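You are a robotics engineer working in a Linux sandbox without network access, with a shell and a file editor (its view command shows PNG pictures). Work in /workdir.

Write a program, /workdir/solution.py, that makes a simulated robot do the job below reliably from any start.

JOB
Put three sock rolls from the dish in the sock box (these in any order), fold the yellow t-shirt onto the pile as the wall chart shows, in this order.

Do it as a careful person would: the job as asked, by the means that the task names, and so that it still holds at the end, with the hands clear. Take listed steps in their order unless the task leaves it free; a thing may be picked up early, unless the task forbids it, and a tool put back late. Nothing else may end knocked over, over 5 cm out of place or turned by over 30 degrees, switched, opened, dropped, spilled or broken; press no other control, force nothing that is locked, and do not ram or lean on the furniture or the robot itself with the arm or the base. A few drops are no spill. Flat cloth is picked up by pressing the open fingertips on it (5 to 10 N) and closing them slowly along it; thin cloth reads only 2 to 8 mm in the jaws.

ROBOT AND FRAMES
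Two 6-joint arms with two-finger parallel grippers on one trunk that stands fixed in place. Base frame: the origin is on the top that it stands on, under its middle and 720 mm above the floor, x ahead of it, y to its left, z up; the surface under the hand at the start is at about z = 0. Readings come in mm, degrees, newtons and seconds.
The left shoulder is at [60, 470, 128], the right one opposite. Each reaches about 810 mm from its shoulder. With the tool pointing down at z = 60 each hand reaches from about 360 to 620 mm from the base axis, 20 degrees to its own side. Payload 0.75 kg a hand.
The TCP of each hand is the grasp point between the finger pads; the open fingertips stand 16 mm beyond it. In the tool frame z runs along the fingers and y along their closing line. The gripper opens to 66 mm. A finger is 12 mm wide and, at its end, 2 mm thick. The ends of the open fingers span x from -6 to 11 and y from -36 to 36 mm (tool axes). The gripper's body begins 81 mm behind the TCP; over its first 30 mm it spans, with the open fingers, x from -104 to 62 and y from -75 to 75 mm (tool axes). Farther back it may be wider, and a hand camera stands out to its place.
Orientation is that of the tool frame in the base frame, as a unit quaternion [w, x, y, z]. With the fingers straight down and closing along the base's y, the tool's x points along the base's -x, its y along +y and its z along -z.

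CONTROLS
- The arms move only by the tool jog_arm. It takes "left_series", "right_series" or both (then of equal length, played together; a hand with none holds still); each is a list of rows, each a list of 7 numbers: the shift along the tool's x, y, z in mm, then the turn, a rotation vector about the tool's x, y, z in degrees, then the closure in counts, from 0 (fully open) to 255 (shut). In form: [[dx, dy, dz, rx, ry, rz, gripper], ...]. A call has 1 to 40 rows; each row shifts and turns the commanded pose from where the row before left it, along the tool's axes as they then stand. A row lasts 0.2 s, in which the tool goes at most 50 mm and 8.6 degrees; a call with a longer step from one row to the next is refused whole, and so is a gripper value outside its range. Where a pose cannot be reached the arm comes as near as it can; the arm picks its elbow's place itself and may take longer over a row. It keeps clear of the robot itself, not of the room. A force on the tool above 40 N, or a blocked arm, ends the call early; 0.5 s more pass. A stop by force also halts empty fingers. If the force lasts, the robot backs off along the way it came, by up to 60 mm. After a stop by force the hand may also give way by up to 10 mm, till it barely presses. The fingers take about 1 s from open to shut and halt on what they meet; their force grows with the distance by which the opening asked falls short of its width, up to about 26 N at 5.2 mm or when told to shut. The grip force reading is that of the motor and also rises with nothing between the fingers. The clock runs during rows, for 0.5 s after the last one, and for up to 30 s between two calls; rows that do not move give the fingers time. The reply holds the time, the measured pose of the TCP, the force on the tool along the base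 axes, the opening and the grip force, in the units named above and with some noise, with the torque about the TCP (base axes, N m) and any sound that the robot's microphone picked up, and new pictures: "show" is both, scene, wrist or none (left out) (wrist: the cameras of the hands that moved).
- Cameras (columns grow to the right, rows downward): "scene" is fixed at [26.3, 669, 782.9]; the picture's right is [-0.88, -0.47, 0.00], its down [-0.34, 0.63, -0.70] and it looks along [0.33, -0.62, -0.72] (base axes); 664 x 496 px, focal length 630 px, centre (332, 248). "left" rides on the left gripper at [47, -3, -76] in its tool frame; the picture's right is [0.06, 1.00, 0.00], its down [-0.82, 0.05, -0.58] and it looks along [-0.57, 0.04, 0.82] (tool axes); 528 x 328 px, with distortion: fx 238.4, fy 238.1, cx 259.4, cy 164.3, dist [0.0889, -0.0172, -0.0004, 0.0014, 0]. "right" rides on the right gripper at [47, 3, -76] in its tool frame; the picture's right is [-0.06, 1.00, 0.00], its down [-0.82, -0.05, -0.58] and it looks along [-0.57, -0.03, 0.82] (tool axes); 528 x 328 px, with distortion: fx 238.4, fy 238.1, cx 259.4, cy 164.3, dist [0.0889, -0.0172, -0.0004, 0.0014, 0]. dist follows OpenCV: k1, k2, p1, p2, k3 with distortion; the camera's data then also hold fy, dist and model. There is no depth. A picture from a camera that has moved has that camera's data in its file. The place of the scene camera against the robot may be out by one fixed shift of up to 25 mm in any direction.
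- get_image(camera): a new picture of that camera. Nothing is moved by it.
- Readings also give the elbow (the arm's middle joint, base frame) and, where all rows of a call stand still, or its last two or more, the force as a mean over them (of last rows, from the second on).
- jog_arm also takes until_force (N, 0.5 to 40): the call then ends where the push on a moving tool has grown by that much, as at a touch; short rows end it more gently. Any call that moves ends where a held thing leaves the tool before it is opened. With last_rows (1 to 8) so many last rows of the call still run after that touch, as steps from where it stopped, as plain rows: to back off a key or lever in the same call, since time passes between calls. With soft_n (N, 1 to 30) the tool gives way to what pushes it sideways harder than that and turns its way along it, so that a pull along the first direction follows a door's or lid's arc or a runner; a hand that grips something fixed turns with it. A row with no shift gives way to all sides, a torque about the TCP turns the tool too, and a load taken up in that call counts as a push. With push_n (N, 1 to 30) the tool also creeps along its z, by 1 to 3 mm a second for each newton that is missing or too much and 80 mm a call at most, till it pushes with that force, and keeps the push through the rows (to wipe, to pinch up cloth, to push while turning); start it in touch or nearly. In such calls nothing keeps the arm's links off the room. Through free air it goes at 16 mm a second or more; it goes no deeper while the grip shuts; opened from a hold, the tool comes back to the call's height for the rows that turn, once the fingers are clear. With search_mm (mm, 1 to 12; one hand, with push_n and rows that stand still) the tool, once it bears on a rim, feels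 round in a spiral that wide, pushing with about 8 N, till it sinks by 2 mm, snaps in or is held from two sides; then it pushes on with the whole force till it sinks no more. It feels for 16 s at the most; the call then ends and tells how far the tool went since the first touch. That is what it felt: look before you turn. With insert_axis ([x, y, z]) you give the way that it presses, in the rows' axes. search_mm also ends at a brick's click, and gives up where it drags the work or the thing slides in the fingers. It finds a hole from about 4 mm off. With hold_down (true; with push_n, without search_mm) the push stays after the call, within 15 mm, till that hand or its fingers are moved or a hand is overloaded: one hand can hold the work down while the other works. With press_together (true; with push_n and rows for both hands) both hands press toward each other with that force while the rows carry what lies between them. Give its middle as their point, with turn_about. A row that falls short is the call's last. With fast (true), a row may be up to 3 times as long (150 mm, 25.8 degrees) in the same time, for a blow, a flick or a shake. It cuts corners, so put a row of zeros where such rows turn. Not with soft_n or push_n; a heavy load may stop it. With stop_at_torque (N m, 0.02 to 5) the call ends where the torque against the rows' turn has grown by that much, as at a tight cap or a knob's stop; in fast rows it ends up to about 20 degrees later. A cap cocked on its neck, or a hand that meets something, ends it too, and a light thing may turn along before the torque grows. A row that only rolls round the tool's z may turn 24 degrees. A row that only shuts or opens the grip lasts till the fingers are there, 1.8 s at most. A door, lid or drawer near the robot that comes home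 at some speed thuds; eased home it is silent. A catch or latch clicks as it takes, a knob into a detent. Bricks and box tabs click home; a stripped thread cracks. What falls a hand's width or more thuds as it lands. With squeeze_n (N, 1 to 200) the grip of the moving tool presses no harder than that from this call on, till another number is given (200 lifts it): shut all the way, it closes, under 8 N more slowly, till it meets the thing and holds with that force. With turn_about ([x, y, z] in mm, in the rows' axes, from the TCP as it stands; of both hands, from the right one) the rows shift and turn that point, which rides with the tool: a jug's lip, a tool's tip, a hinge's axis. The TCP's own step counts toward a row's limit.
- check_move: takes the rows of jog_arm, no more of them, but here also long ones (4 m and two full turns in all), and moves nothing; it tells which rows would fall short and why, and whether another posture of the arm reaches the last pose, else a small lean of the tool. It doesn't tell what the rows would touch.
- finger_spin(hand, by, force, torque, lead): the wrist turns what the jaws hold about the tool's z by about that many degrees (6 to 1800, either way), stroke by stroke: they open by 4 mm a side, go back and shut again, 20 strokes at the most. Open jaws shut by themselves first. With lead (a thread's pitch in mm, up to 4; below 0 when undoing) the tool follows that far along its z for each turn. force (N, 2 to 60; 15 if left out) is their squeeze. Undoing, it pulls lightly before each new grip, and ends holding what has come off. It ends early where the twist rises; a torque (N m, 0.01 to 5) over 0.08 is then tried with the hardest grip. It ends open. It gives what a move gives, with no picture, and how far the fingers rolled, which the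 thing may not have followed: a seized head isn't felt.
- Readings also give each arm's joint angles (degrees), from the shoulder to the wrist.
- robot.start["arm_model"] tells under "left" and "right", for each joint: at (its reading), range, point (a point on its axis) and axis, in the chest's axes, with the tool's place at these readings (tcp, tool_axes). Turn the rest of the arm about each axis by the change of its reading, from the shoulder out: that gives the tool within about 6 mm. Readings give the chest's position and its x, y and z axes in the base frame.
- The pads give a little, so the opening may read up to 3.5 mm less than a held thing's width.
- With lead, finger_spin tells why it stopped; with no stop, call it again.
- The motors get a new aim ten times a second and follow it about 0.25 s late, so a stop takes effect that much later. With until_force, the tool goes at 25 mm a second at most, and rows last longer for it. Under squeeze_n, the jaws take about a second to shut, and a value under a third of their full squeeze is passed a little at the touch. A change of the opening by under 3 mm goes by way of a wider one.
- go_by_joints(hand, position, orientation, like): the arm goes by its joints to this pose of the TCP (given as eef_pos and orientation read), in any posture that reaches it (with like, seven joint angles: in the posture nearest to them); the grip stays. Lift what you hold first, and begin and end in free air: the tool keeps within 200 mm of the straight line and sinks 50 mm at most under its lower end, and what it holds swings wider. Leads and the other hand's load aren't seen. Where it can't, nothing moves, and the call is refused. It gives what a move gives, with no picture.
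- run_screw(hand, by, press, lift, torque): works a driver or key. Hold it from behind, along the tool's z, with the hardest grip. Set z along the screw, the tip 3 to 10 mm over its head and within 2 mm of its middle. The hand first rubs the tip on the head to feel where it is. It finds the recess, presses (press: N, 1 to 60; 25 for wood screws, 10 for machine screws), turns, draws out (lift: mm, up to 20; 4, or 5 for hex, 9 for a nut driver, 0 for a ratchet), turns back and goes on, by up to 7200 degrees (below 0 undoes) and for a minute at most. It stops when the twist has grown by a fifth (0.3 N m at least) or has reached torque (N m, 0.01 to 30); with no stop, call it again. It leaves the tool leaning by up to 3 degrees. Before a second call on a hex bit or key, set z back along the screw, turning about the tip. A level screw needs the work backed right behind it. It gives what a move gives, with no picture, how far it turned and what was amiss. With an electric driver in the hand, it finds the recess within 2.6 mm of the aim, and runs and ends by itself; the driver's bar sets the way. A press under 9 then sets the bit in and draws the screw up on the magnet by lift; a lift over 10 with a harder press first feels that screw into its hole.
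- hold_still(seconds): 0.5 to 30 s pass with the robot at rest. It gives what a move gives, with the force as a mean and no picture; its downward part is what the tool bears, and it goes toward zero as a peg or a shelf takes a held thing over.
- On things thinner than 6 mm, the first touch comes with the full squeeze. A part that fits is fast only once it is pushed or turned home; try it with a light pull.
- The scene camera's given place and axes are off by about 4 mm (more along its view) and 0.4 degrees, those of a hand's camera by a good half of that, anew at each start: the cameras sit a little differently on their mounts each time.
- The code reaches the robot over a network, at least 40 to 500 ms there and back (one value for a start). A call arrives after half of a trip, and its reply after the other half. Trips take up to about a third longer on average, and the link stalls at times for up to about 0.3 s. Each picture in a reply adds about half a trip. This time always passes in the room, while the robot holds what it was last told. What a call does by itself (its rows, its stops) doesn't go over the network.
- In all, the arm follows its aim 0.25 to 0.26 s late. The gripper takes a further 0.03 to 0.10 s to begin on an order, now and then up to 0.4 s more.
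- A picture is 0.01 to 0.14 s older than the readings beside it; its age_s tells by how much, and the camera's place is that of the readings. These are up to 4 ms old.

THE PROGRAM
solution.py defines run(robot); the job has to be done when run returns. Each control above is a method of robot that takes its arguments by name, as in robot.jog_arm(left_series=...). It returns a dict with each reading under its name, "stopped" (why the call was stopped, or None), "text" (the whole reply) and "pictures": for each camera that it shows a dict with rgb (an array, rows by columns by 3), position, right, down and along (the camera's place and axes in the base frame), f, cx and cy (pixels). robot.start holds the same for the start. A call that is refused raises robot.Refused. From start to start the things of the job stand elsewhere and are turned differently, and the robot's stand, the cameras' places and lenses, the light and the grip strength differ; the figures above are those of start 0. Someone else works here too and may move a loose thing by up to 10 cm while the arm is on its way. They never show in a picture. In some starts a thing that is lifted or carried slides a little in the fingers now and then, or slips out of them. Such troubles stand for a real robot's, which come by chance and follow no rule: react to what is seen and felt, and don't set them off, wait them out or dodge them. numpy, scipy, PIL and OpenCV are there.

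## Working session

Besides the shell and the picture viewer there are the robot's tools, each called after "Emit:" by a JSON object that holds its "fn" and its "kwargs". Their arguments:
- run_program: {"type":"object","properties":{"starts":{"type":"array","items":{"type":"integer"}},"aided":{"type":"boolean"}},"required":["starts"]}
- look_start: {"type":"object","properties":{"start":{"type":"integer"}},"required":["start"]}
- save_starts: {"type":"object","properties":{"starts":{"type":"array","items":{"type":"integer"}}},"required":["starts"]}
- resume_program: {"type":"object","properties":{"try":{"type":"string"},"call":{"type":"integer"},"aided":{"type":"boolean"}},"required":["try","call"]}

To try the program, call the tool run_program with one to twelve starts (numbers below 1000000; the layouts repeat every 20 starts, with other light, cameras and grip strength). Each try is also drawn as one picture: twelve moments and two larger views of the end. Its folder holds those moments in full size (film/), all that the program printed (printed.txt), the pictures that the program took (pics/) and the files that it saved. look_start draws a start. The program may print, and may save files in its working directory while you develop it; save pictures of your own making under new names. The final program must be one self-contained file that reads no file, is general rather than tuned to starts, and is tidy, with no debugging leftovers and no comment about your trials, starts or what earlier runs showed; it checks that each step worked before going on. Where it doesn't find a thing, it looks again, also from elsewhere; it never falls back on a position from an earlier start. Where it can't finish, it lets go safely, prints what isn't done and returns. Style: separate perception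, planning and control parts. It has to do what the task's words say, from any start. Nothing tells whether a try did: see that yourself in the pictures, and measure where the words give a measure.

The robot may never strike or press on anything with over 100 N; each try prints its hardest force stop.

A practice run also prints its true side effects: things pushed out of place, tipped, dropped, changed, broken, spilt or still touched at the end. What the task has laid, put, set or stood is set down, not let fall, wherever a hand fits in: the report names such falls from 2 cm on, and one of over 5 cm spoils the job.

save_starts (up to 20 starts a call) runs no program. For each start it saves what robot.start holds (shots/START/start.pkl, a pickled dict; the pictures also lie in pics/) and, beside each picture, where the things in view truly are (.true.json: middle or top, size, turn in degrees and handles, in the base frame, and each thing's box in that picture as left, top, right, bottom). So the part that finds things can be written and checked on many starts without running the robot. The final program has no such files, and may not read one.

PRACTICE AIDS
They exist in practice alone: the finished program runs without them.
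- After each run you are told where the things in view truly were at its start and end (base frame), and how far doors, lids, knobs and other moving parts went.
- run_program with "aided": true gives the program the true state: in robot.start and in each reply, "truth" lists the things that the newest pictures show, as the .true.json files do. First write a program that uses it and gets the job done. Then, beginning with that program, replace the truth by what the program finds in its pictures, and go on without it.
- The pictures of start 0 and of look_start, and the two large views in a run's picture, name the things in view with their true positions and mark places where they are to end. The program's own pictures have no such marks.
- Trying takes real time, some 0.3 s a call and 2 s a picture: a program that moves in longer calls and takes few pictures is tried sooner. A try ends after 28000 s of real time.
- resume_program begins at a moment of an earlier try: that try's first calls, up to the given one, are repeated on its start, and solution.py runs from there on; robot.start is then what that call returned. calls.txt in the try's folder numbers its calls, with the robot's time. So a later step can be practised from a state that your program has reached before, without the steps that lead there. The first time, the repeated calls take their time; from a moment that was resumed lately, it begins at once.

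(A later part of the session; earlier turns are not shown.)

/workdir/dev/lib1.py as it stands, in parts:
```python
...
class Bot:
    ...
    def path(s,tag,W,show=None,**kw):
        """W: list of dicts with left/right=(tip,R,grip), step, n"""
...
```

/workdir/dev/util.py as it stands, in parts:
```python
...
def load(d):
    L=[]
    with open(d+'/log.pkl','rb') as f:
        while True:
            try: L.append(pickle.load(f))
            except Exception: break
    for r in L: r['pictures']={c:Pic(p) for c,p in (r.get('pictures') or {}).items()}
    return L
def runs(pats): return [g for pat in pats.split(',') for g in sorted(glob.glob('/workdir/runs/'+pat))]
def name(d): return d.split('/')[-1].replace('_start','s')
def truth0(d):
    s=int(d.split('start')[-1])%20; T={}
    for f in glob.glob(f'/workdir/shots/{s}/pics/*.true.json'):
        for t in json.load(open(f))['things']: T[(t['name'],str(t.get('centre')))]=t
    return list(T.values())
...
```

```bash
cd /workdir && cat src/50_job.py
```

```text
# ---------------------------------------------------------------------------
# The job
# ---------------------------------------------------------------------------

SOCKS_WANTED = 3
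ALL_LAYERS = 5.6  # the least that the jaws read with both halves of the folded shirt in them
SOCK_GRIP_Z, SOCK_CARRY_Z, SOCK_SQUEEZE = 11.0, 100.0, 14.0


class SockJob:
    """Moves the sock rolls into the box with the left hand while the right one watches the box."""

    PLACES = [(370, 320), (300, 200), (470, 250), (450, 430), (260, 380)]

    def __init__(self, rig):
        self.rig, self.hand, self.watcher = rig, rig.left, rig.right
        self.box, self.socks = None, []

    def look(self):
        self.box, self.socks = None, []
        for place in self.PLACES:
            view, = self.rig.look_from({self.hand: top_pose(self.hand.arm, at_height(place), 540)})
            self.box = self.box or find_box(view)
            self.socks += [sock for sock in find_socks(view)
                           if all(length(sock.origin - known.origin) > 25 for known in self.socks)]
            log("socks", [(s.origin[:2], round(s.yaw)) for s in self.socks], self.box and (self.box.frame.origin, self.box.frame.yaw, self.box[1:]))  #DEV
            if self.box and len(self.socks) >= SOCKS_WANTED:
                break

    def stored(self):
        return [sock for sock in self.socks if is_inside(self.box, sock.origin)]

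    def run(self):
        for _ in range(12):
            self.look()
            if self.box is None:
                return False
            loose = [sock for sock in self.socks if sock not in self.stored()]
            if len(self.stored()) >= SOCKS_WANTED or not loose:
                break
            try:
                self.pick(min(loose, key=lambda sock: sock.origin[1]))
                self.put()
            except StepFailed as trouble:
                log("TROUBLE", trouble)  #DEV
                self.rig.let_go({self.hand: np.zeros(3)}, gap=max(50.0, self.hand.gap))
        return len(self.stored()) >= SOCKS_WANTED

    def above(self, point, yaw, z, back=0.0):
        yaw = self.hand.arm.easy_yaw(point, yaw)
        return {self.hand: self.hand.arm.pose(at_height(point, z) - back * direction(yaw), yaw)}

    def pick(self, sock):
        rig, hand, target = self.rig, self.hand, self.box.frame.point(0, 0, 30)
        post = viewing_pose(self.watcher.arm, target, 600, self.watcher.arm.azimuth(target), 5)
        rig.motion([self.watcher]).swing({self.watcher: post}).run()
        rig.approach(self.above(sock.origin, sock.yaw, SOCK_CARRY_Z, 18))
        for _ in range(3):
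            expected = sock.origin
            sock = min(find_socks(rig.look(hand)), key=lambda s: length(s.origin - expected), default=None)
            if sock is None or is_inside(self.box, sock.origin):
                raise StepFailed("the sock roll is no longer there")
            log("sock", sock.origin, sock.yaw)  #DEV
            if length(sock.origin - expected) < 15:
                break
            rig.motion([hand]).line(self.above(sock.origin, sock.yaw, SOCK_CARRY_Z, 18)).rest(1).run()
        motion = rig.motion([hand]).line(self.above(sock.origin, sock.yaw, 55), gap=58.0)
        motion.line(self.above(sock.origin, sock.yaw, SOCK_GRIP_Z), step=15).rest(1).run()
        rig.motion([hand]).rest(1, gap=0.0).rest(5).run(squeeze_n=SOCK_SQUEEZE)
        rig.motion([hand]).line(self.above(sock.origin, sock.yaw, SOCK_CARRY_Z), step=25).run()
        if hand.width < 12:
            raise StepFailed("no sock roll in the hand")

    def put(self):
        rig, hand, stored = self.rig, self.hand, self.stored()
        for _ in range(3):
            slot, yaw = free_slot(self.box, stored), self.box.frame.yaw + 90
            rig.motion([hand]).line(self.above(slot, yaw, SOCK_CARRY_Z), step=30).rest(1).run()
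            box = find_box(rig.look(self.watcher))
            log("watch", box and (box.frame.origin - self.box.frame.origin, wrap(box.frame.yaw - self.box.frame.yaw, 180), box[1:]))  #DEV
            if box is None or not has_moved(self.box, box):
                break
            moved = Frame(box.frame.origin, self.box.frame.yaw + wrap(box.frame.yaw - self.box.frame.yaw, 180))
            stored = [Frame(moved.point(*self.box.frame.local(sock.origin)), 0) for sock in stored]
            self.box = self.box._replace(frame=moved)
        rig.motion([hand]).line(self.above(slot, yaw, SOCK_GRIP_Z), step=18).rest(1).run()
        rig.let_go({hand: np.zeros(3)}, gap=min(WIDE, hand.width + 14))


class Spreader:
    """Takes hold of the shirt wherever it lies, and spreads it."""

    def __init__(self, rig):
        self.rig, self.hands = rig, rig.hands
        self.cloth, self.clutter = None, Clutter()
        self.heap_span = WIDEST_SPAN  # how far to stretch two holds on a heap

    def look(self):
        for _ in range(3):
            views = self.rig.look_from(self.rig.postures(OVERVIEW))
            caught = [hand for hand, view in zip(self.hands, views[::-1]) if hangs_under(view, hand.tip)]
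            if not caught:
                break
            log("SNAG")  #DEV
            self.lay_alone(caught[0])
        self.cloth = find_cloth(views) or find_cloth(self.rig.look_from(self.rig.postures(ACROSS_THE_TABLE)))
        snap("look")  #DEV
        if self.cloth is None:
            raise StepFailed("the shirt is not to be seen")
        self.clutter.update(views, self.cloth)

    def take(self, hands, plan, hover=70.0):
        """Pinch the cloth where the plan says, which is asked again after a look from close by."""
        def checked_plan(hand):
            pinch = kept_clear(plan(hand), self.clutter)
            if pinch is None:
                raise StepFailed("there is no room to take hold of the shirt")
            return pinch

        rig, pinches = self.rig, {hand: checked_plan(hand) for hand in hands}
        rig.make_room_for(hands)
        rig.approach({hand: pinch_pose(hand.arm, pinch, hover) for hand, pinch in pinches.items()})
        for attempt in range(3):
            for hand in hands:
                self.cloth = refine_cloth(self.cloth, rig.look(hand))
                pinch = checked_plan(hand)
                log("pinch", hand.name, "moved", pinch.edge - pinches[hand].edge, pinch.edge, np.array(attitude_of(pinch_pose(hand.arm, pinch, 0))))  #DEV
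                if length(pinch.edge - pinches[hand].edge) > 90:
                    raise StepFailed("the shirt has moved")
                pinches[hand] = pinch._replace(depth=pinch.depth + 6 * attempt, gap=pinch.gap + 8 * attempt)
            rig.pinch({hand: pinch_pose(hand.arm, pinches[hand], 0) for hand in hands}, pinches[hands[0]].gap,
                      {hand: -pinches[hand].outward * pinches[hand].gap * 0.4 for hand in hands})
            lifted = {hand: Pose(at_height(hand.aim.tip, 14), hand.aim.axes) for hand in hands}
            rig.motion(hands).line(lifted).run(keep_hold=False)
            hands = [hand for hand in hands if not hand.holds]
            if not hands:
                return pinches
            log("MISSED", [h.name for h in hands])  #DEV
            raised = {hand: pinch_pose(hand.arm, pinches[hand], hover) for hand in hands}
            rig.motion(hands).rest(2, gap=15.0).line(raised).rest(3, gap=WIDE).settle()
        raise StepFailed("the cloth could not be pinched")

    def take_tips(self, tips):
        self.take(list(tips), lambda hand: tip_pinch(hand.arm, self.cloth, tips[hand]), hover=130.0)

    def lifted(self):
        """A motion that begins by lifting what both hands hold."""
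        return self.rig.motion(self.hands).line(
            {hand: hand.arm.pose(at_height(hand.aim.tip, 80), *hand.attitude) for hand in self.hands})

    def hang_and_lay(self, way, least_span=0.0):
        """Lift the cloth with both hands, stretch it, and lay it out a way along x."""
        rig, hands, motion = self.rig, self.hands, self.lifted()
        x, y = np.clip((rig.left.tip[0] + rig.right.tip[0]) / 2, 280, 400), middle_line(self.clutter)
        first = min(rig.span, WIDEST_SPAN)
        span = max(first, least_span)
        motion.line(pair_poses(hands, (x, y, 300), first, 40)).line(pair_poses(hands, (x, y, 490), first, 60))
        motion.line(pair_poses(hands, (x, y, 490), span, 60), step=12)
        for x, z, pitch in laying_path(way):
            motion.line(pair_poses(hands, (x, y, z), span, pitch))
        motion.run()
        rig.let_go({hand: np.array([11.0 * way, 0, 0]) for hand in hands})

    def lay_by_hem(self, hem):
        pinches = self.take(self.hands, lambda hand: hem_pinch(self.cloth, hem, side_of(hem, hand)))
        self.hang_and_lay(-1, length(np.subtract(*(pinch.edge for pinch in pinches.values()))) + 6)

    def lay_by_points(self, points, way):
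        """Hang the cloth by two points and lay it out, if they can be held."""
        tips = holds_near(self.hands, self.cloth, self.clutter, points)
        if tips:
            self.take_tips(tips)
            self.hang_and_lay(way)
        return bool(tips)

    def open_heap(self, whim):
        tips = holds_on_heap(self.hands, self.cloth, self.clutter, whim)
        if tips is None:
            return self.fetch()
        self.take_tips(tips)
        span, self.heap_span = self.heap_span, SAFE_SPAN
        return self.hang_and_lay(1, span)

    def turn_over(self, shirt):
        """Hang the shirt by its sleeves, set it down crosswise, change hands and lay it out again."""
        rig, hands = self.rig, self.hands
        tips = holds_near(hands, self.cloth, self.clutter, both_sides(shirt, *SLEEVE_TIP))
        if tips is None:
            raise StepFailed("the sleeves are out of reach")
        self.take_tips(tips)
        motion = self.lifted()
        for middle, angle, pitch in quarter_turn_path():
            ends = {hand: middle + direction(angle) * hand.side * min(rig.span, 370) / 2 for hand in hands}
            motion.line({hand: hand.arm.pose(end, hand.arm.azimuth(end), pitch) for hand, end in ends.items()})
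        motion.run()
        rig.let_go(dict.fromkeys(hands, np.zeros(3)))
        self.look()
        self.take_tips({hand: self.cloth.extreme(direction(angle + 180) * hand.side, ends[other], 70)
                        for hand, other in permutations(hands)})
        self.hang_and_lay(1, min(length(np.subtract(*tips.values())) - 2 * TIP_INSET, 370))

    def fetch(self):
        """Bring the cloth to the middle of the table with one hand."""
        hand = self.rig.left if self.cloth.centre[1] > 0 else self.rig.right
        tip = nearest_hold(hand.arm, self.cloth, self.clutter, WORK_PLACE)
        if tip is None:
            return self.take_off(Frame(self.cloth.centre, 0))
        self.take_tips({hand: tip})
        return self.lay_alone(hand)

    def take_off(self, spot):
        """Lift the cloth off the pile and lay it on the table."""
        rig, hand = self.rig, self.rig.right
        for gap, angle in ((44, 0), (56, 60), (WIDE, 0)):
            pose = hand.arm.pose(spot.point(0, 0, PILE_TOP + 6), hand.arm.easy_yaw(spot.origin, spot.yaw + angle))
            rig.approach({hand: Pose(pose.tip + 70 * UP, pose.axes)})
            rig.pinch({hand: pose}, gap, {hand: np.zeros(3)})
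            rig.motion([hand]).line({hand: hand.shifted(40 * UP)}, step=14).run(keep_hold=False)
            if hand.holds:
                return self.lay_alone(hand)
        raise StepFailed("the cloth could not be pinched")

    def lay_alone(self, hand):
        """Lay what one hand holds across the middle of the table."""
        self.rig.make_room_for([hand])
        own_side, motion = np.array([0.0, hand.side, 0.0]), self.rig.motion([hand])
        for point, z, pitch in ((hand.aim.tip, max(520, hand.tip[2]), 60), (WORK_PLACE - 130 * own_side, 480, 70),
                                (WORK_PLACE, 200, 35), (WORK_PLACE + 150 * own_side, 20, 20)):
            motion.swing({hand: hand.arm.pose(at_height(point, z), hand.arm.azimuth(point), pitch)}, gap=0.0)
        motion.run(keep_hold=False)
        self.rig.let_go({hand: np.zeros(3)})

    def recover(self, trouble):
        """After a failed step, set down what is still held and free the hands."""
        log("TROUBLE", trouble)  #DEV
        for _ in range(3):
            try:
                holders = [hand for hand in self.hands if hand.holds]
                if len(holders) == 1 and holders[0].tip[2] > 100:
                    self.lay_alone(holders[0])
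                elif holders:
                    low = {hand: hand.arm.pose(at_height(hand.aim.tip, min(hand.aim.tip[2], 40)), hand.attitude[0], 25)
                           for hand in holders}
                    self.rig.motion(low).line(low).run(keep_hold=False)
                low = [hand for hand in self.hands if hand.tip[2] < 100]
                return self.rig.let_go(dict.fromkeys(low, np.zeros(3))) if low else None
            except StepFailed:
                continue

    def spread(self):
        """Hang the shirt by its sleeves and by its hem in turn until it lies flat, square and face down."""
        way = 0
        for attempt in range(30):
            last, way = way, 0
            try:
                self.look()
                hem = find_hem(self.cloth)
                slack = np.clip(0.4 + 0.1 * attempt, 1, 1.6)
                shirt = last < 0 and hem and find_flat_shirt(self.cloth, hem, slack)
                if shirt and self.is_face_up(shirt):
                    self.turn_over(shirt)
                    way = 1
                elif shirt and is_well_placed(shirt, self.clutter):
                    return shirt
                elif attempt % 12 == 11 and self.cloth.area < PLAIN_AREA:
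                    self.fetch()
                else:
                    way = self.lay_anew(hem, last, 8 * attempt)
            except StepFailed as trouble:
                self.recover(trouble)
        raise StepFailed("the shirt would not spread")

    def lay_anew(self, hem, last, whim):
        """Hang the shirt by other points than last time, and tell which way along x it was drawn out."""
        cloth = self.cloth
        if hem and last >= 0:
            self.lay_by_hem(hem)
            return -1
        if cloth.area > (PLAIN_AREA if last > 0 else OPEN_AREA):
            lie = find_lie(cloth)
            log("LIE", lie.origin, round(lie.yaw))  #DEV
            if (last <= 0 or abs(lie.yaw) > 50) and self.lay_by_points(both_sides(lie, *SLEEVE_TIP), 1):
                return 1
        if last and cloth.area > LOOSE_AREA and self.lay_by_points(trailing_corners(cloth, last), -last):
            return -last
        self.open_heap(whim)
        return 1

    def is_face_up(self, shirt):
        hand = self.rig.right
        view, = self.rig.look_from({hand: top_pose(hand.arm, shirt.point(SHIRT_LENGTH - 55), 230)})
        log("NECK", find_neckline(view, shirt))  #DEV
        cheat_face(self, shirt)  #DEV
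        return find_neckline(view, shirt)[0] > NECKLINE_SHOWS


class ShirtJob(Spreader):
    """Folds the spread shirt and puts it on the pile."""

    PLACES = [(360, -440), (280, -400), (460, -450), (380, -320)]

    def find_pile(self):
        hand = self.rig.right
        for place in self.PLACES:
            view, = self.rig.look_from({hand: top_pose(hand.arm, at_height(place), 540)})
            pile = find_pile(view)
            if pile:
                view, = self.rig.look_from({hand: top_pose(hand.arm, pile.frame.point(0, 0, PILE_TOP), 400)})
                pile = find_pile(view) or pile
                log("pile", pile.frame.origin, pile.frame.yaw, pile[1:])  #DEV
                return pile
        raise StepFailed("the pile is not to be seen")

    def fold_in(self, hand, shirt, plan, along, z, half):
        """Take one point of a side toward the middle until the fold lies `half` from it."""
        rig, outward = self.rig, side_of(shirt, hand)
        self.take([hand], lambda _: plan(self.cloth, shirt, outward))
        start, yaw = hand.aim.tip, hand.attitude[0]
        middle = shirt.point(min(along, shirt.local(start)[0]))
        reach = (start - middle) @ outward
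        end = at_height(middle, z) + outward * min(reach - 25, 2 * half - reach + 0.6 * z)

        def at(point):
            return {hand: hand.arm.pose(point, yaw)}

        motion = rig.motion([hand])
        for point in arc(start, end, 0.55, 6):
            motion.line(at(point), step=32)
        motion.rest(1).run()
        for _ in range(2):
            excess = (edge_distance(rig.look(hand), middle + 10 * shirt.along, outward) or half) - half
            log("EDGE", hand.name, z, excess + half, round((hand.tip - middle) @ outward))  #DEV
            if excess < 3:
                break
            end = end - outward * min(1.6 * excess, 25)
            rig.motion([hand]).line(at(end)).rest(1).run()
        motion = rig.motion([hand]).line(at(end - 15 * outward), gap=50.0, rows=4)
        motion.line(at(end - 30 * outward + 25 * UP), step=15).line(at(end + 90 * UP)).run()

    def fold_sides(self, shirt):
        for hand in self.hands[::-1]:
            self.fold_in(hand, shirt, sleeve_pinch, CHEST, 36, CHEST_FOLD)
            self.fold_in(hand, shirt, flank_pinch, 16, 20, HEM_FOLD)
        self.look()
        strip, stray = find_oblong(self.cloth, shirt.yaw)
        log("STRIP", np.array([*strip[1:], stray]))  #DEV
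        return strip

    def fold_in_half(self, strip):
        """Bring hem and collar together, with the collar on top."""
        rig, frame = self.rig, strip.frame
        outward = {hand: side_of(frame, hand) for hand in self.hands}
        self.take(self.hands, lambda hand: collar_pinch(self.cloth, strip, outward[hand]))
        log("GRIP", [h.width for h in self.hands])  #DEV
        half_span = rig.span / 2 + 3
        pitch = {hand: hand.attitude[1] for hand in self.hands}
        hem = frame.point(30 - strip.length / 2)
        across = np.mean([frame.local(self.cloth.exit(hem, way))[1] for way in outward.values()])
        end = frame.point(-strip.length / 2, across)
        motion = rig.motion(self.hands)
        for point, lean in rolling_path((rig.left.aim.tip + rig.right.aim.tip) / 2, end):
            motion.line({hand: hand.arm.pose(point + half_span * way, heading(-way), pitch[hand],
                                             lean * (way @ frame.across)) for hand, way in outward.items()}, step=35)
        motion.run()
        rig.withdraw(dict.fromkeys(self.hands, -frame.along), 30, 38)
        self.look()
        return find_oblong(self.cloth, frame.yaw + 180)[0]

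    def slide(self, frame, goal):
        """Press on the middle of the folded shirt and move it from its frame to another."""
        rig, hand = self.rig, self.rig.right
        angle = wrap(goal.yaw - frame.yaw)
        angle += np.clip(angle / 3, -8, 8)  # the cloth trails the fingers
        yaw = hand.arm.azimuth(frame.origin) - angle / 2

        def at(share, z):
            return {hand: hand.arm.pose(frame.origin + share * (goal.origin - frame.origin) + z * UP,
                                        yaw + share * angle)}

        rig.approach(at(0, 75))
        motion = rig.motion([hand]).line(at(0, 1), step=14).rest()
        for share in np.arange(1, 13) / 12:
            motion.line(at(share, 1), touching=True)
        motion.rest().line(at(1, 80), step=25).run()
        self.look()
        return find_oblong(self.cloth, long_axis(self.cloth, frame.yaw + 0.85 * angle))[0]

    def line_up(self, packet, pile):
        goal = place_beside(pile.frame)
        for _ in range(3):
            if abs(wrap(packet.frame.yaw - goal.yaw)) < 15 and length(packet.frame.origin - goal.origin) < 70:
                return packet
            packet = self.slide(packet.frame, goal)
        raise StepFailed("the folded shirt would not turn toward the pile")

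    def inspect(self, frame, base):
        hand, target = self.rig.right, frame.point(0, 0, base + 25)
        views = [self.rig.look_from({hand: top_pose(hand.arm, target, 380, slant)})[0] for slant in (-12, 12, 0)]
        packet = find_packet(views, frame.yaw, base)
        if packet is None:
            raise StepFailed("the folded shirt is not where it was put")
        return packet

    def stack(self, packet, pile):
        """Grip the right side of the folded shirt and draw it up onto the pile."""
        rig, hand, frame, pile = self.rig, self.rig.right, packet.frame.ahead(), pile.frame.ahead()
        for extra in (0, 7, 14):
            rig.scoop(hand, self.cloth.exit(frame.point(-6), -frame.across), frame, extra)
            lifted = {hand: side_pose(hand.arm, at_height(hand.tip, 20), frame, 40)}
            rig.motion(lifted).line(lifted).rest(1).run(keep_hold=False)
            log("SCOOP", hand.width)  #DEV
            if hand.width > ALL_LAYERS:
                break
            rig.withdraw({hand: -frame.across}, 24, 24)
        else:
            raise StepFailed("the folded shirt could not be gripped")
        end, motion = pile.point(*np.add(frame.local(hand.tip), [4, 0])), rig.motion([hand])
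        for to_go, z, tilt in dragging_path():
            tip = end + to_go * pile.across + z * UP
            motion.line({hand: side_pose(hand.arm, tip, pile, tilt_within_limit(tip, tilt))}, step=22)
        motion.run()
        rig.withdraw({hand: -pile.across}, 28, 12)

    def pat(self, packet, base):
        """Press the highest lump of the folded shirt down."""
        rig, hand, frame = self.rig, self.rig.right, packet.frame
        room = np.array([packet.length / 2 - 30, packet.width / 2 - 18])
        spot = frame.point(*np.clip(frame.local(packet.peak), -room, room))

        def at(z):
            return {hand: hand.arm.pose(at_height(spot, base + z), frame.ahead().yaw + 90)}

        rig.approach(at(70), gap=30.0)
        rig.motion([hand]).line(at(8), step=15).rest().line(at(70), step=25).run()

    def unfold(self, packet):
        """Hang the folded shirt by its collar end, so that it falls open."""
        self.take(self.hands, lambda hand: collar_pinch(self.cloth, packet, side_of(packet.frame, hand)))
        self.hang_and_lay(1)
```

```bash
cd /workdir && cat dev/res.py dev/x8.py dev/proxy.py dev/ed.py build.sh dev/show.py dev/sum.sh; ls runs | tail -14
```

```text
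P=dict(dip=8,slant=0,fd=26,roll=85,rise=.7,sa=305,fa=18,L=224)
def cheat_face(job,shirt):
    if START<0: return True
    S=job.rig.robot.truth.get('small yellow t-shirt')
    if S: c=np.array(S['own_corners']); log('FACEDOWN',np.cross(S['neck']-c[0],c[1]-c[0])[2]>0,*shirt.origin[:2].round(1),round(shirt.yaw,1))
def save_state(arms):
    if START>=0: pickle.dump({'arms':[np.r_[a.offsets,a.camera_error,a.table_tint] for a in arms]},open('state.pkl','wb'))
def restore(robot,src):
    rig=Rig(robot); st=pickle.load(open('/workdir/runs/'+src+'/state.pkl','rb'))
    if START>=0: pickle.dump(st,open('state.pkl','wb'))
    for h,v in zip(rig.hands,st['arms']): h.arm.offsets,h.arm.camera_error,h.arm.table_tint=v[:6],v[6:12],v[12:]
    return ShirtJob(rig)
def begin(robot,socks=False):
    rig=Rig(robot); views=[]
    for q in SURVEY+[OVERVIEW]: views+=rig.look_from(rig.postures(q))
    arms=[h.arm for h in rig.hands]; log('calib',calibrate(views,arms),*[np.r_[a.offsets,a.camera_error] for a in arms])
    for a in arms: learn_table_tint(views,a)
    save_state(arms)
    if socks: log('SOCKS',SockJob(rig).run())
    return ShirtJob(rig)
class Out(Exception): pass
def limit(robot,job,n):
    _l=job.look; c=[0]
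    def look():
        _l(); c[0]+=1
        if START<0 or c[0]>n: raise Out()
    job.look=look
def result(job,pile):
    K=job.inspect(pile.frame,PILE_TOP); snap('end'); log('RESULT',np.array([*pile.frame.local(K.frame.origin),wrap(K.frame.yaw-pile.frame.yaw)])); return K
def run(robot):
    job=begin(robot); k=abs(START)//20
    P.update(scoop=[(15,15,48,22),(15,35,42,26),(10,20,50,30),(20,20,42,18)][k%4]); log('P',0,P['scoop'])
    try:
        K=job.fold_in_half(job.fold_sides(job.spread())); pile=job.find_pile(); K=job.line_up(K,pile); K=job.inspect(K.frame,0)
        job.stack(K,pile); K=result(job,pile)
        for _ in range(2):
            if K.lump>10: job.pat(K,PILE_TOP); K=result(job,pile)
        if START>=0 and time.time()-robot.t0>1750: return
        limit(robot,job,4); job.take_off(Frame(K.frame.point(35),K.frame.yaw)); job.spread()
    except StepFailed as t: job.recover(t); snap('end')
    except Out: pass
# ===== dev logging =====
import os, sys, time, pickle, traceback
np.set_printoptions(precision=1, suppress=True, linewidth=220)
cv2.setNumThreads(1)
START = int(re.findall(r'start(\d+)', os.getcwd())[-1]) if 'start' in os.getcwd() else -1
def log(*a):
    if START < 0: return print(*a)
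    with open('log.txt', 'a') as f: print(*a, file=f)
class Proxy:
    me = None
    def __init__(s, robot):
        s.r, s.n, s.t0, s.truth, s.rig = robot, 0, time.time(), {}, None
        s.Refused = robot.Refused; s.start = robot.start; Proxy.me = s
        if 'left_width' not in s.start: s.start = robot.hold_still(seconds=0.5); s.n = 1
        s.last = s.start; s.rec('start', s.start)
    def tag(s):
        f = sys._getframe(2); names = []
        while f and len(names) < 2:
            n = f.f_code.co_name
            if n not in ('jog', 'run', 'look_from') and n[0] not in '<_' and not (n == 'look' and 'hand' in f.f_locals): names.append(n)
            f = f.f_back
        return '.'.join(names[::-1])
    def rec(s, tag, r, rows=0):
        d = {k: v for k, v in {**{k: v for k, v in s.last.items() if k not in ('pictures', 'truth')}, **r}.items() if k != 'arm_model'}; d['tag'] = tag; d['n'] = s.n
        d['pictures'] = {c: dict(p, rgb=cv2.imencode('.png' if c != 'scene' else '.jpg', p['rgb'])[1]) for c, p in (r.get('pictures') or {}).items()}
        if s.rig: d['offsets'] = {h.name: h.arm.offsets.copy() for h in s.rig.hands}; d['aim'] = {h.name: (h.joints.copy(), h.sense.copy(), h.gap) for h in s.rig.hands}
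        for t in r.get('truth') or []: s.truth[t['name']] = t
        with open('log.pkl', 'ab') as f: pickle.dump(d, f)
        out = []
        if 'left_width' in r:
            s.last = r
            for h in (s.rig.hands if s.rig else []):
                h.reading = r; out.append(f"| {h.name[0]} {h.tip.round().astype(int)} e{(h.tip - h.aim.tip).round().astype(int)} F{h.force.round().astype(int)} w{h.width}")
        log(s.n, tag, f"r{rows} t{r.get('time_s')} real{time.time() - s.t0:.0f}" if out else '', (r.get('stopped') or '')[:70], *out); s.n += 1
    def jog_arm(s, **k):
        r = s.r.jog_arm(**k); s.rec(s.tag(), r, len(k.get('left_series') or k['right_series'])); return r
    def get_image(s, **k):
        r = s.r.get_image(**k); s.rec(s.tag() + ' img', r); return r
    def hold_still(s, **k):
        r = s.r.hold_still(**k); s.rec(s.tag(), r); return r
def snap(tag, cam='scene'):
    s = Proxy.me; r = s.r.get_image(camera=cam); s.rec('snap ' + tag, r)
    S = s.truth.get('small yellow t-shirt')
    if S and any(t['name'] == S['name'] for t in r.get('truth') or []): log('    truth', np.array(S['own_corners'] + [S['neck']]).astype(int).tolist(), 'top', S['top_z'], 'c', S['centre'])
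_init = Rig.__init__
def _rig_init(self, robot): _init(self, robot); robot.rig = self
Rig.__init__ = _rig_init
_run = run
def run(robot):
    try: _run(Proxy(robot))
    except Exception: log(traceback.format_exc()); print(traceback.format_exc().splitlines()[-1][:150])
def sub(f,a,b,n=1):
    t=open(f).read(); assert a in t,(f,a); open(f,'w').write(t.replace(a,b,n))
def cut(f,a,b,new):
    t=open(f).read(); i=t.index(a); j=t.index(b,i) if b else len(t); open(f,'w').write(t[:i]+new+t[j:])
def add(f,new): open(f,'a').write(new)
H,G,P,L,C,J=['/workdir/src/'+n for n in('00_head.py','10_geometry.py','20_perception.py','30_planning.py','40_control.py','50_job.py')]
X='/workdir/dev/x3.py'
#!/bin/bash
# build.sh [dev files...]  (no args: final)
cd /workdir
python3 - "$@" <<'P'
import sys,glob,re
parts=[open(f).read().strip('\n') for f in sorted(glob.glob('src/*.py'))]
if len(sys.argv)>1: parts+=[open(f).read().strip('\n') for f in sys.argv[1:] if f!='dev']+[open('dev/proxy.py').read()]
t='\n\n\n'.join(parts).rstrip('\n')+'\n'
if len(sys.argv)==1: t=''.join(l for l in t.splitlines(True) if not l.rstrip().endswith('#DEV'))
open('solution.py','w').write(t); compile(t,'solution.py','exec'); print('built',t.count('\n'),'lines')
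P
"""show.py runs cols scale cam:tagregex[:slice] ... ; top/topl/topr rectified table; pile(l/r) rectified pile; crop/cropp scene crops"""
import sys,re; sys.path.insert(0,'/workdir/dev')
from util import *; from mont import mont
ims=[];lab=[]
for d in runs(sys.argv[1]):
  L=load(d); out=[]
  for a in sys.argv[4:]:
    c,t,*sl=a.split(':',2); k={'top':'scene','topl':'left','topr':'right','crop':'scene','cropp':'scene','pile':'right','zoomp':'scene'}.get(c,c)
    R=[r for r in L if re.search(t,f"{r['n']} {r['tag']}") and k in r['pictures']]
    if sl: R=eval(f'R[{sl[0]}]')
    for r in R:
        p=fixed(r,k)
        pile=np.array([t for t in truth0(d) if 'pink' in t['name']][0]['centre'])
        if c.startswith('top'): im=top(p,50,680,-330,250,1.5)
        elif c=='pile': im=top(p,pile[0]-175,pile[0]+175,pile[1]-165,pile[1]+165,1,45)
        elif c in('crop','cropp','zoomp'):
            C=[330,-50,60] if c=='crop' else pile+[0,50,70] if c=='cropp' else pile+[0,0,15]; u,v=project(p,C); s=p['f']/np.linalg.norm(p['position']-C)*{'crop':620,'cropp':560,'zoomp':340}[c]/528
            im=cv2.warpAffine(p['rgb'][...,::-1],np.array([[s,0,u-264*s],[0,s,v-190*s]]),(528,380),flags=cv2.INTER_CUBIC|cv2.WARP_INVERSE_MAP)
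        else: im=p['rgb'][...,::-1].copy()
        out.append((r['n'],len(out),im,f"{name(d)[3:]} {r['n']} {r['tag'].replace('snap ','')[-22:]}"))
  for o in sorted(out,key=lambda o:o[:2]): ims.append(o[2]); lab.append(o[3])
print(len(ims)); mont(ims,'/workdir/tmp/m.png',int(sys.argv[2]),float(sys.argv[3]),lab)
#!/bin/bash
cd /workdir; for d in runs/$1; do echo "== ${d#runs/}"; grep -E "^(${2:-P |STRIP|OBLONG|RESULT|TROUBLE|MISSED|THIN|<run|[A-Za-z]*Error})" $d/log.txt | sed -E 's/ +/ /g; s/\[ /[/g; s/ \]/]/g' | cut -c1-${3:-130}; done
020_start455
020_start477
021_start482
021_start505
021_start527
021_start548
021_start570
021_start594
021_start615
021_start637
021_start659
021_start668
021_start694
021_start719
```

```bash
cd /workdir && python3 dev/show.py '021*' 8 0.62 'pile:inspect:-1:' 'zoomp:snap end:-1:' && python3 - <<'E'
import sys; sys.path.insert(0,'dev')
from util import *
for d in runs('021*')[1:3]:
    print(name(d))
    for t in truth0(d):
        if 'shirt' in t['name']: print(t)
    L=load(d)
    R=[r for r in L if 'snap end' in r['tag']]
    for t in R[-1].get('truth') or []:
        if 'shirt' in t['name']: print('END',t)
E
```

```text
22
021s505
{'name': 'small yellow t-shirt', 'centre': [282.0, -69.0, 32.0], 'corners': [[234.0, 48.0, 8.0], [183.0, -25.0, 2.0], [353.0, -169.0, 4.0], [383.0, -120.0, 4.0]], 'top_z': 111.0, 'own_corners': [[361.0, -65.0, 1.0], [289.0, -73.0, 1.0], [233.0, 29.0, 1.0], [337.0, -146.0, 1.0]], 'lies_open': 0.2, 'neck': [198.0, -47.0, 5.0], 'box': [-21, -11, 17, 80]}
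{'name': 'folded pink t-shirt', 'centre': [374.0, -440.0, 31.0], 'size': [189.0, 229.0, 21.0], 'yaw': -91.0, 'tilt': 0, 'foot_top_z': [21.0, 42.0]}
{'name': 'folded blue t-shirt', 'centre': [384.0, -450.0, 10.0], 'size': [189.0, 229.0, 21.0], 'yaw': -94.0, 'tilt': 0, 'foot_top_z': [-2.0, 22.0]}
END {'name': 'small yellow t-shirt', 'centre': [369.0, -440.0, 55.0], 'corners': [[462.0, -335.0, 50.0], [276.0, -351.0, 56.0], [279.0, -524.0, 64.0], [464.0, -530.0, 62.0]], 'top_z': 77.0, 'own_corners': [[466.0, -400.0, 50.0], [458.0, -450.0, 55.0], [339.0, -501.0, 51.0], [388.0, -412.0, 55.0]], 'lies_open': 0.26, 'neck': [474.0, -446.0, 48.0]}
END {'name': 'folded pink t-shirt', 'centre': [374.0, -440.0, 31.0], 'size': [189.0, 229.0, 21.0], 'yaw': -91.0, 'tilt': 0, 'foot_top_z': [21.0, 42.0]}
END {'name': 'folded blue t-shirt', 'centre': [384.0, -450.0, 10.0], 'size': [189.0, 229.0, 21.0], 'yaw': -94.0, 'tilt': 0, 'foot_top_z': [-2.0, 22.0]}
021s527
{'name': 'small yellow t-shirt', 'centre': [282.0, -69.0, 32.0], 'corners': [[234.0, 48.0, 8.0], [183.0, -25.0, 2.0], [353.0, -169.0, 4.0], [383.0, -120.0, 4.0]], 'top_z': 111.0, 'own_corners': [[361.0, -65.0, 1.0], [289.0, -73.0, 1.0], [233.0, 29.0, 1.0], [337.0, -146.0, 1.0]], 'lies_open': 0.2, 'neck': [198.0, -47.0, 5.0]}
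{'name': 'folded pink t-shirt', 'centre': [382.0, -448.0, 31.0], 'size': [189.0, 229.0, 21.0], 'yaw': -102.0, 'tilt': 0, 'foot_top_z': [21.0, 42.0]}
{'name': 'folded blue t-shirt', 'centre': [390.0, -461.0, 10.0], 'size': [189.0, 229.0, 21.0], 'yaw': -105.0, 'tilt': 0, 'foot_top_z': [-2.0, 22.0]}
END {'name': 'small yellow t-shirt', 'centre': [382.0, -444.0, 55.0], 'corners': [[301.0, -331.0, 51.0], [293.0, -524.0, 50.0], [461.0, -556.0, 53.0], [494.0, -360.0, 55.0]], 'top_z': 82.0, 'own_corners': [[468.0, -410.0, 50.0], [445.0, -492.0, 62.0], [372.0, -531.0, 53.0], [402.0, -459.0, 47.0]], 'lies_open': 0.28, 'neck': [488.0, -474.0, 44.0]}
END {'name': 'folded pink t-shirt', 'centre': [381.0, -450.0, 31.0], 'size': [189.0, 229.0, 21.0], 'yaw': -102.0, 'tilt': 0, 'foot_top_z': [21.0, 42.0]}
END {'name': 'folded blue t-shirt', 'centre': [390.0, -461.0, 10.0], 'size': [189.0, 229.0, 21.0], 'yaw': -105.0, 'tilt': 0, 'foot_top_z': [-2.0, 22.0]}
```

View /workdir/tmp/m.png

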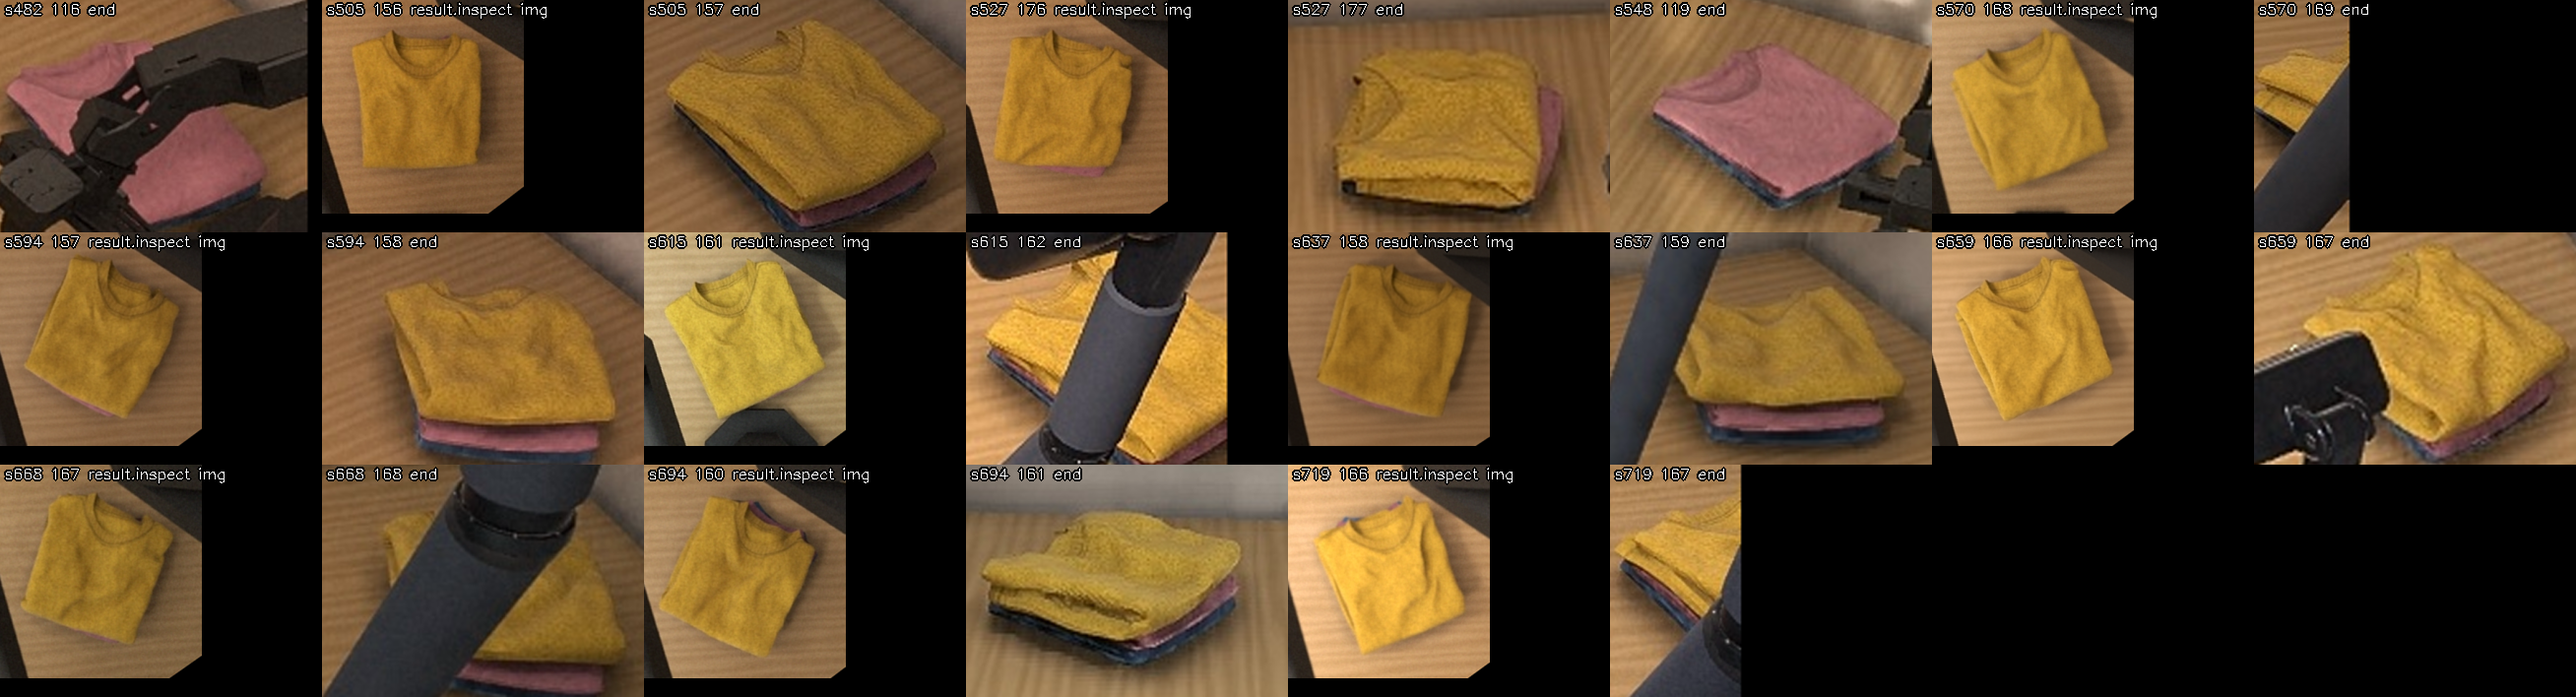

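```bash
cd /workdir && dev/sum.sh '021*' 'P |STRIP|PACKET|RESULT|GRIP|FACEDOWN' 110 | awk '/^==/{printf "\n%s ",$2;next}{printf "| %s ",$0}' | cut -c1-520; grep -E "fold_in_half|withdraw" runs/021_start505/log.txt | cut -c1-200; cat dev/fake.py
```

```text
021_start482 | P 0 (15, 15, 48, 22) | FACEDOWN True 146.7 -76.4 2.7 | STRIP [429.7 182.1 8.9] | GRIP [3.3, 4.0] 
021_start505 | P 0 (15, 35, 42, 26) | FACEDOWN True 154.0 -62.4 2.2 | STRIP [429.3 170.9 10.3] | GRIP [1.8, 3.4] | PACKET 0 [211. 179.1 10.8 99.2 42. 33.6 2.9 -2.] | PACKET 42.0 [206.3 185. 15.4 97.5 43.9 29.9 3.2 -4.] | RESULT [7.1 -1.1 0.9] | PACKET 42.0 [205.6 186. 14.3 98.2 38. 29.4 2.6 -4.] | RESULT [6.2 -1.7 0.2] 
021_start527 | P 0 (10, 20, 50, 30) | FACEDOWN True 149.8 -63.6 0.7 | STRIP [429.7 179.8 10.] | GRIP [4.2, 3.4] | PACKET 0 [212.3 184. 9.3 98.4 32. 21.1 2.8 4.] | PACKET 42.0 [203. 196.9 13.4 94.8 48. 26.7 2.7 -4.] | RESULT [11.2 2.9 3.1] | PACKET 42.0 [201.9 195.1 14. 96.1 41.5 25.1 3. -6.] | RESULT [12. 3.9 2.7] | PACKET 42.0 [201.3 195.1 13.3 97.3 39.7 25.2 3.1 -6.] | RESULT [12.5 4.2 3.] 
021_start548 | P 0 (20, 20, 42, 18) | FACEDOWN True 151.3 -60.4 3.4 | STRIP [425.4 178.4 9.6] | GRIP [4.4, 3.6] 
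021_start570 | P 0 (15, 15, 48, 22) | FACEDOWN True 145.9 -54.1 2.0 | STRIP [428.9 179.6 9.8] | GRIP [3.3, 3.6] | PACKET 0 [214.1 186.5 8.7 98.5 38.9 30. 2. -4.] | PACKET 42.0 [204.6 196.4 11.2 97.6 50.3 33. 2.2 -10.] | RESULT [1.3 2.1 3.8] | PACKET 42.0 [206.9 197.8 9. 97.2 42. 30. 2.4 -12.] | RESULT [1.6 1.5 3.] | PACKET 42.0 [208.1 196.8 8.4 97.6 38. 30.7 2.7 -12.] | RESULT [2.2 1.7 3.5] 
021_start594 | P 0 (15, 35, 42, 26) | FACEDOWN True 147.7 -61.5 1.4 | STRIP [428. 168. 11.7] | GRIP [2.4, 3.3] | PACKET 0 [208.5 182.9 7.8 98.6 39.9 30.1 3.2 0.] | PACKET 42.0 [203.1 186.4 11.9 97.1 41.6 30.8 2.5 -6.] | RESULT [11.2 0.6 4.6] | PACKET 42.0 [205.1 185.9 11.7 97.1 36. 28.4 2.8 -4.] | RESULT [10.1 0.5 4.4] 
021_start615 | P 0 (10, 20, 50, 30) | FACEDOWN True 153.5 -61.2 -0.7 | STRIP [427.7 186. 10.1] | GRIP [3.9, 3.5] | PACKET 0 [212.7 184.4 5.4 98.1 43.7 28. 3. -4.] | PACKET 42.0 [205.8 188.7 10.7 98.4 44. 26.4 2.4 -4.] | RESULT [8.6 0. 2.2] | PACKET 42.0 [205.9 189.8 10.7 98.3 34. 26.2 2.7 -4.] | RESULT [8.5 -1.5 1.9] 
021_start637 | P 0 (20, 20, 42, 18) | FACEDOWN True 145.1 -66.9 0.3 | STRIP [428.1 186.2 9.6] | GRIP [4.0, 3.6] | PACKET 0 [208.3 197.7 8.1 98.2 35.8 26.1 1.8 2.] | PACKET 42.0 [203.3 204.5 9.4 97.2 37.4 27. 2.2 -6.] | RESULT [14.6 -5. 0.2] | PACKET 42.0 [204.4 204.1 10. 96.6 30. 24. 2.3 -4.] | RESULT [13.4 -4.7 -1.] 
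021_start659 | P 0 (15, 15, 48, 22) | FACEDOWN True 148.1 -55.3 2.3 | STRIP [429.2 177. 12.7] | GRIP [3.2, 3.6] | PACKET 0 [212.2 185.8 8. 98.3 36. 26.6 2. -8.] | PACKET 42.0 [205.6 196. 10.6 97.1 46. 28.3 2.6 -12.] | RESULT [7.5 -3.8 5.2] | PACKET 42.0 [209.3 196.3 10.5 96.4 35.8 26.5 3.1 -12.] | RESULT [6.2 -4.2 4.2] 
021_start668 | P 0 (15, 35, 42, 26) | FACEDOWN True 150.0 -63.2 1.3 | STRIP [426.2 176.2 10.4] | GRIP [3.2, 2.8] | PACKET 0 [207.3 183.4 9.8 99.2 43.9 30. 1.7 -2.] | PACKET 42.0 [202.8 187.5 13.3 97.2 45.7 30. 2.5 -4.] | RESULT [9.3 1.5 2.4] | PACKET 42.0 [202.3 188.5 13.2 97.5 42.7 30.8 2.5 -2.] | RESULT [8.1 1.3 2.6] | PACKET 42.0 [202.2 188.4 12.3 97.7 35.9 27.1 2.9 -4.] | RESULT [8.2 1.3 2.8] 
021_start694 | P 0 (10, 20, 50, 30) | FACEDOWN True 147.7 -57.3 2.1 | STRIP [423.9 171.7 9.] | GRIP [3.1, 6.1] | PACKET 0 [211.8 185.1 11.5 97.5 40. 30.6 3.7 4.] | PACKET 42.0 [203.2 189.4 13.2 96.5 45.9 31. 2.1 0.] | RESULT [-5.5 6.2 4.8] | PACKET 42.0 [205.3 189.4 13. 97. 38. 28.5 2.7 -2.] | RESULT [-6.5 5.8 4.] 
021_start719 | P 0 (20, 20, 42, 18) | FACEDOWN True 148.7 -57.3 1.2 | STRIP [428. 167.4 11.] | GRIP [2.8, 3.0] | PACKET 0 [201. 173.2 4.3 100.8 36. 28. 2.5 -16.] | PACKET 42.0 [199.2 182. 5.6 99.6 45. 29.8 2.6 -16.] | RESULT [2. -3.4 3.8] | PACKET 42.0 [199.5 181.6 6.3 99.5 37.6 29. 3.1 -16.] | RESULT [1.7 -3.6 3.6] 
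106 fold_in_half.take img  
107 fold_in_half.take img  
110 fold_in_half.take r1 t228.4 real1353  | l [537  21  14] e[2 2 0] F[ 3 -2 -3] w1.8 | r [ 527 -113   16] e[3 2 2] F[ 7  4 -2] w3.4
111 fold_in_half r15 t232.4 real1397  | l [140  -1  32] e[4 3 0] F[ 0 -1  1] w1.8 | r [ 146 -146   28] e[ 2 -2 -4] F[1 2 3] w3.4
112 fold_in_half.withdraw r9 t235.3 real1422  | l [101  -1  95] e[ 3  5 -7] F[ 0  0 -5] w29.6 | r [ 107 -145   96] e[ 1  0 -6] F[-1  0 -4] w29.6
113 fold_in_half.look r34 t243.0 real1430  | l [204 228 623] e[-3  3  2] F[ -5   0 -11] w65.0 | r [ 203 -223  619] e[-4  3 -2] F[ -3   0 -11] w66.0
114 fold_in_half.look img  
115 fold_in_half.look img  
141 stack.withdraw r7 t308.2 real1763  | l [206 228 622] e[-1  3  2] F[0 0 0] w65.0 | r [ 381 -505  136] e[-1 -1 -2] F[ 0 -1 -4] w28.3
"""kinematic smoke test"""
import sys,time; sys.path.insert(0,'/workdir/dev')
from util import *
import solution as S
st=pickle.load(open('/workdir/shots/2/start.pkl','rb'))
class Fake:
    Refused=KeyError
    def __init__(s):
        s.start=dict(st); s.p={h:np.array(st[h+'_eef_pos']) for h in('left','right')}; s.R={h:q2R(st[h+'_orientation']) for h in s.p}; s.w={h:66 for h in s.p}; s.t=0; s.truth={'small yellow t-shirt':{'centre':[0,-70,0]}}; s.q={}
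    def jog_arm(s,**k):
        tr={h:[(s.p[h],s.R[h])] for h in s.p}
        for h in s.p:
            rows=k.get(h+'_series',[]); assert len(rows)<=40; A=S.Arm(1 if h=='left' else -1)
            for r in rows:
                assert np.linalg.norm(r[:3])<=50 and np.linalg.norm(r[3:6])<=8.6 and 0<=r[6]<=255
                s.p[h]=s.p[h]+s.R[h]@r[:3]; s.R[h]=s.R[h]@S.turn(*r[3:6]); s.w[h]=max(66*(1-r[6]/255),36 if s.p[h][1]>225 and h=='left' and W['socks']<3 and not W['began'] else 7)
                q=A.inverse(S.Pose(s.p[h]+s.R[h]@S.TIP,s.R[h]))
                if max(abs(q[5]),abs(q[3]))>172 or q[4]>125 or q[4]<8 or q[1]>69 or (h in s.q and np.abs(q-s.q[h]).max()>35):
                    f=sys._getframe(3); print('  JOINT',h,q.round(),s.q[h].round(),f.f_code.co_name,f.f_back.f_code.co_name,f.f_back.f_back.f_code.co_name)
                s.q[h]=q; tr[h].append((s.p[h],s.R[h]))
        B=np.array([[0,0,10,8],[0,0,-40,30],[0,55,-96,22],[0,-55,-96,22],[-82,0,-100,25],[55,0,-85,30],[0,0,-130,40],[0,0,-200,40]],float); worst=999
        for i in range(max(map(len,tr.values()))):
            C=[]
            for h in tr:
                p,R=tr[h][min(i,len(tr[h])-1)]; A=S.Arm(1 if h=='left' else -1); q=A.inverse(S.Pose(p+R@S.TIP,R)); e=A.shoulder+A.UPPER*(S.turn(z=q[0])@S.turn(y=q[1]+A.SLANT))[:,2]
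                c=p+B[:,:3]@R.T; C.append(np.r_[c,np.linspace(c[-1],e,7)[1:]])
            rad=np.r_[B[:,3],[35]*6]; worst=min(worst,(np.linalg.norm(C[0][:,None]-C[1],axis=2)-rad-rad[:,None]).min(),*[(np.hypot(*c.T[:2])-rad-40).min()+.1 for c in C],*[(690-c[:,0]-rad).min() for c in C],(C[1][:,1]-rad+645).min())
        if worst<12: f=sys._getframe(3); print('  NEAR',round(worst),f.f_code.co_name,f.f_back.f_code.co_name,f.f_back.f_back.f_code.co_name,*s.p.values())
        s.t+=.8+.2*len(k.get('left_series') or k['right_series']); r={'stopped':None,'text':''}
        for h in s.p: r.update({h+'_eef_pos':s.p[h].tolist(),h+'_orientation':np.roll(Rot.from_matrix(s.R[h]).as_quat(),1).tolist(),h+'_width':s.w[h],h+'_wrist_force':[0,0,12]})
        return r
    def get_image(s,camera):
        h=camera; p=dict(st['pictures'][h]); M=s.R[h]@q2R(st[h+'_orientation']).T
        p['position']=s.p[h]+M@(p['position']-st[h+'_eef_pos'])
        for k in('right','down','along'): p[k]=M@p[k]
        return {'pictures':{h:p}}
W={}
def poly(F,pts):
    pts=pts+[(a,-b) for a,b in pts[::-1]]; m=np.zeros(S.GRID.shape[:2],np.uint8)
    cv2.fillPoly(m,[np.array([((F.point(*p)-S.GRID[0,0])/S.CELL)[1::-1] for p in pts]).round().astype(np.int32)],1); return m
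def rect(x,y,yaw,l,w): return poly(S.Frame((x,y),yaw),[(-l/2,w/2),(l/2,w/2)])
FLAT=[(0,156),(258,156),(240,175),(300,225),(392,133),(428,55),(415,1)]
def colour_at(view,colour,points):
    if colour[0] in "bn": m=rect(280,320,90,220,130)
    if colour=='pink': m=poly(S.Frame(W['pile'][:2],W['pile'][2]),[(-114,94),(100,94),(114,55),(100,1)])
    if colour=='red': m=sum(rect(280,320+56*(i-1),0,64,40) if i<W['socks'] else rect(450,250+72*i,0,64,40) for i in range(3))
    if colour=='yellow':
        F=W['F']; m={'heap':lambda:rect(280,-60,60,190,150),'ss':lambda:poly(S.Frame((280,-40),0),[(0,156),(200,165),(240,220),(260,220)]),'flat':lambda:poly(F,FLAT),
            'cross':lambda:poly(S.Frame((335,-200),95),[(0,150),(140,150),(170,205),(210,205)]),'strip':lambda:poly(F,[(0,92),(410,92),(428,55),(415,1)]),'packet':lambda:poly(F,[(-15,92),(207,92)]),'ready':lambda:rect(*W['goal'],220,186),'piled':lambda:rect(*W['pile'],220,186)}[W['s']]()
    i=np.clip(((points-S.GRID[0,0])[...,:2]/S.CELL).round().astype(int),0,np.subtract(m.shape,1)); return (m[i[...,0],i[...,1]]>0).astype(np.int8)*2-1
if __name__=='__main__':
    S.colour_at=colour_at; S.calibrate=lambda *a:5000; S.snap=lambda *a:0; S.log=print if len(sys.argv)>1 else lambda *a:a[0]=='TROUBLE' and print(*a)
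    S.hangs_under=lambda *a:False; S.find_upper_face=lambda v,c,b:np.array([c.centre+[0,0,25]]*3+[c.centre+[50,-80,40]]); S.find_neckline=lambda *a:(3,0)
    def after(c,n,f,first=False):
        o=getattr(c,n)
        def g(s,*a,**k):
            if first: f(*a)
            r=o(s,*a,**k)
            if not first: f(*a)
            return r
        setattr(c,n,g)
    after(S.SockJob,'put',lambda:W.update(socks=W['socks']+1)); after(S.Spreader,'spread',lambda:W.update(began=1),1)
    after(S.Spreader,'hang_and_lay',lambda way,*a:W.update(s='flat' if way<0 else 'ss')); after(S.Spreader,'turn_over',lambda *a:W.update(s='cross',up=0),1)
    after(S.ShirtJob,'fold_in',lambda h,sh,pl,*a:W.update(s='strip' if h.side>0 and pl is S.flank_pinch else 'flat')); after(S.Rig,'withdraw',lambda *a:W.update(s={'strip':'packet','ready':'piled'}.get(W['s'],W['s'])))
    after(S.ShirtJob,'slide',lambda f,g:W.update(s='ready',goal=(*g.origin[:2],g.yaw)),1); after(S.Spreader,'lay_alone',lambda *a:W.update(s='heap'))
    S.Spreader.is_face_up=lambda *a:W['up']
    for k in range(4):
         S.START=-20*k-20; W.update(s='heap',began=0,up=k%2,socks=0,F=S.Frame((148-10*k,[-20,-50,-60,-65][k]),0),pile=[(282,-434,-3),(440,-450,-31),(400,-445,20),(301,-461,14)][k]); t=time.time(); f=Fake(); S._run(f); print(k,W['s'],'sim',f.t,'cpu',time.time()-t)
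```

```bash
cd /workdir && python3 dev/show.py '021_start527,021_start594,021_start615,021_start637,021_start659,021_start668,021_start694' 10 0.6 'top:snap look:-5:'
```

```text
35
```

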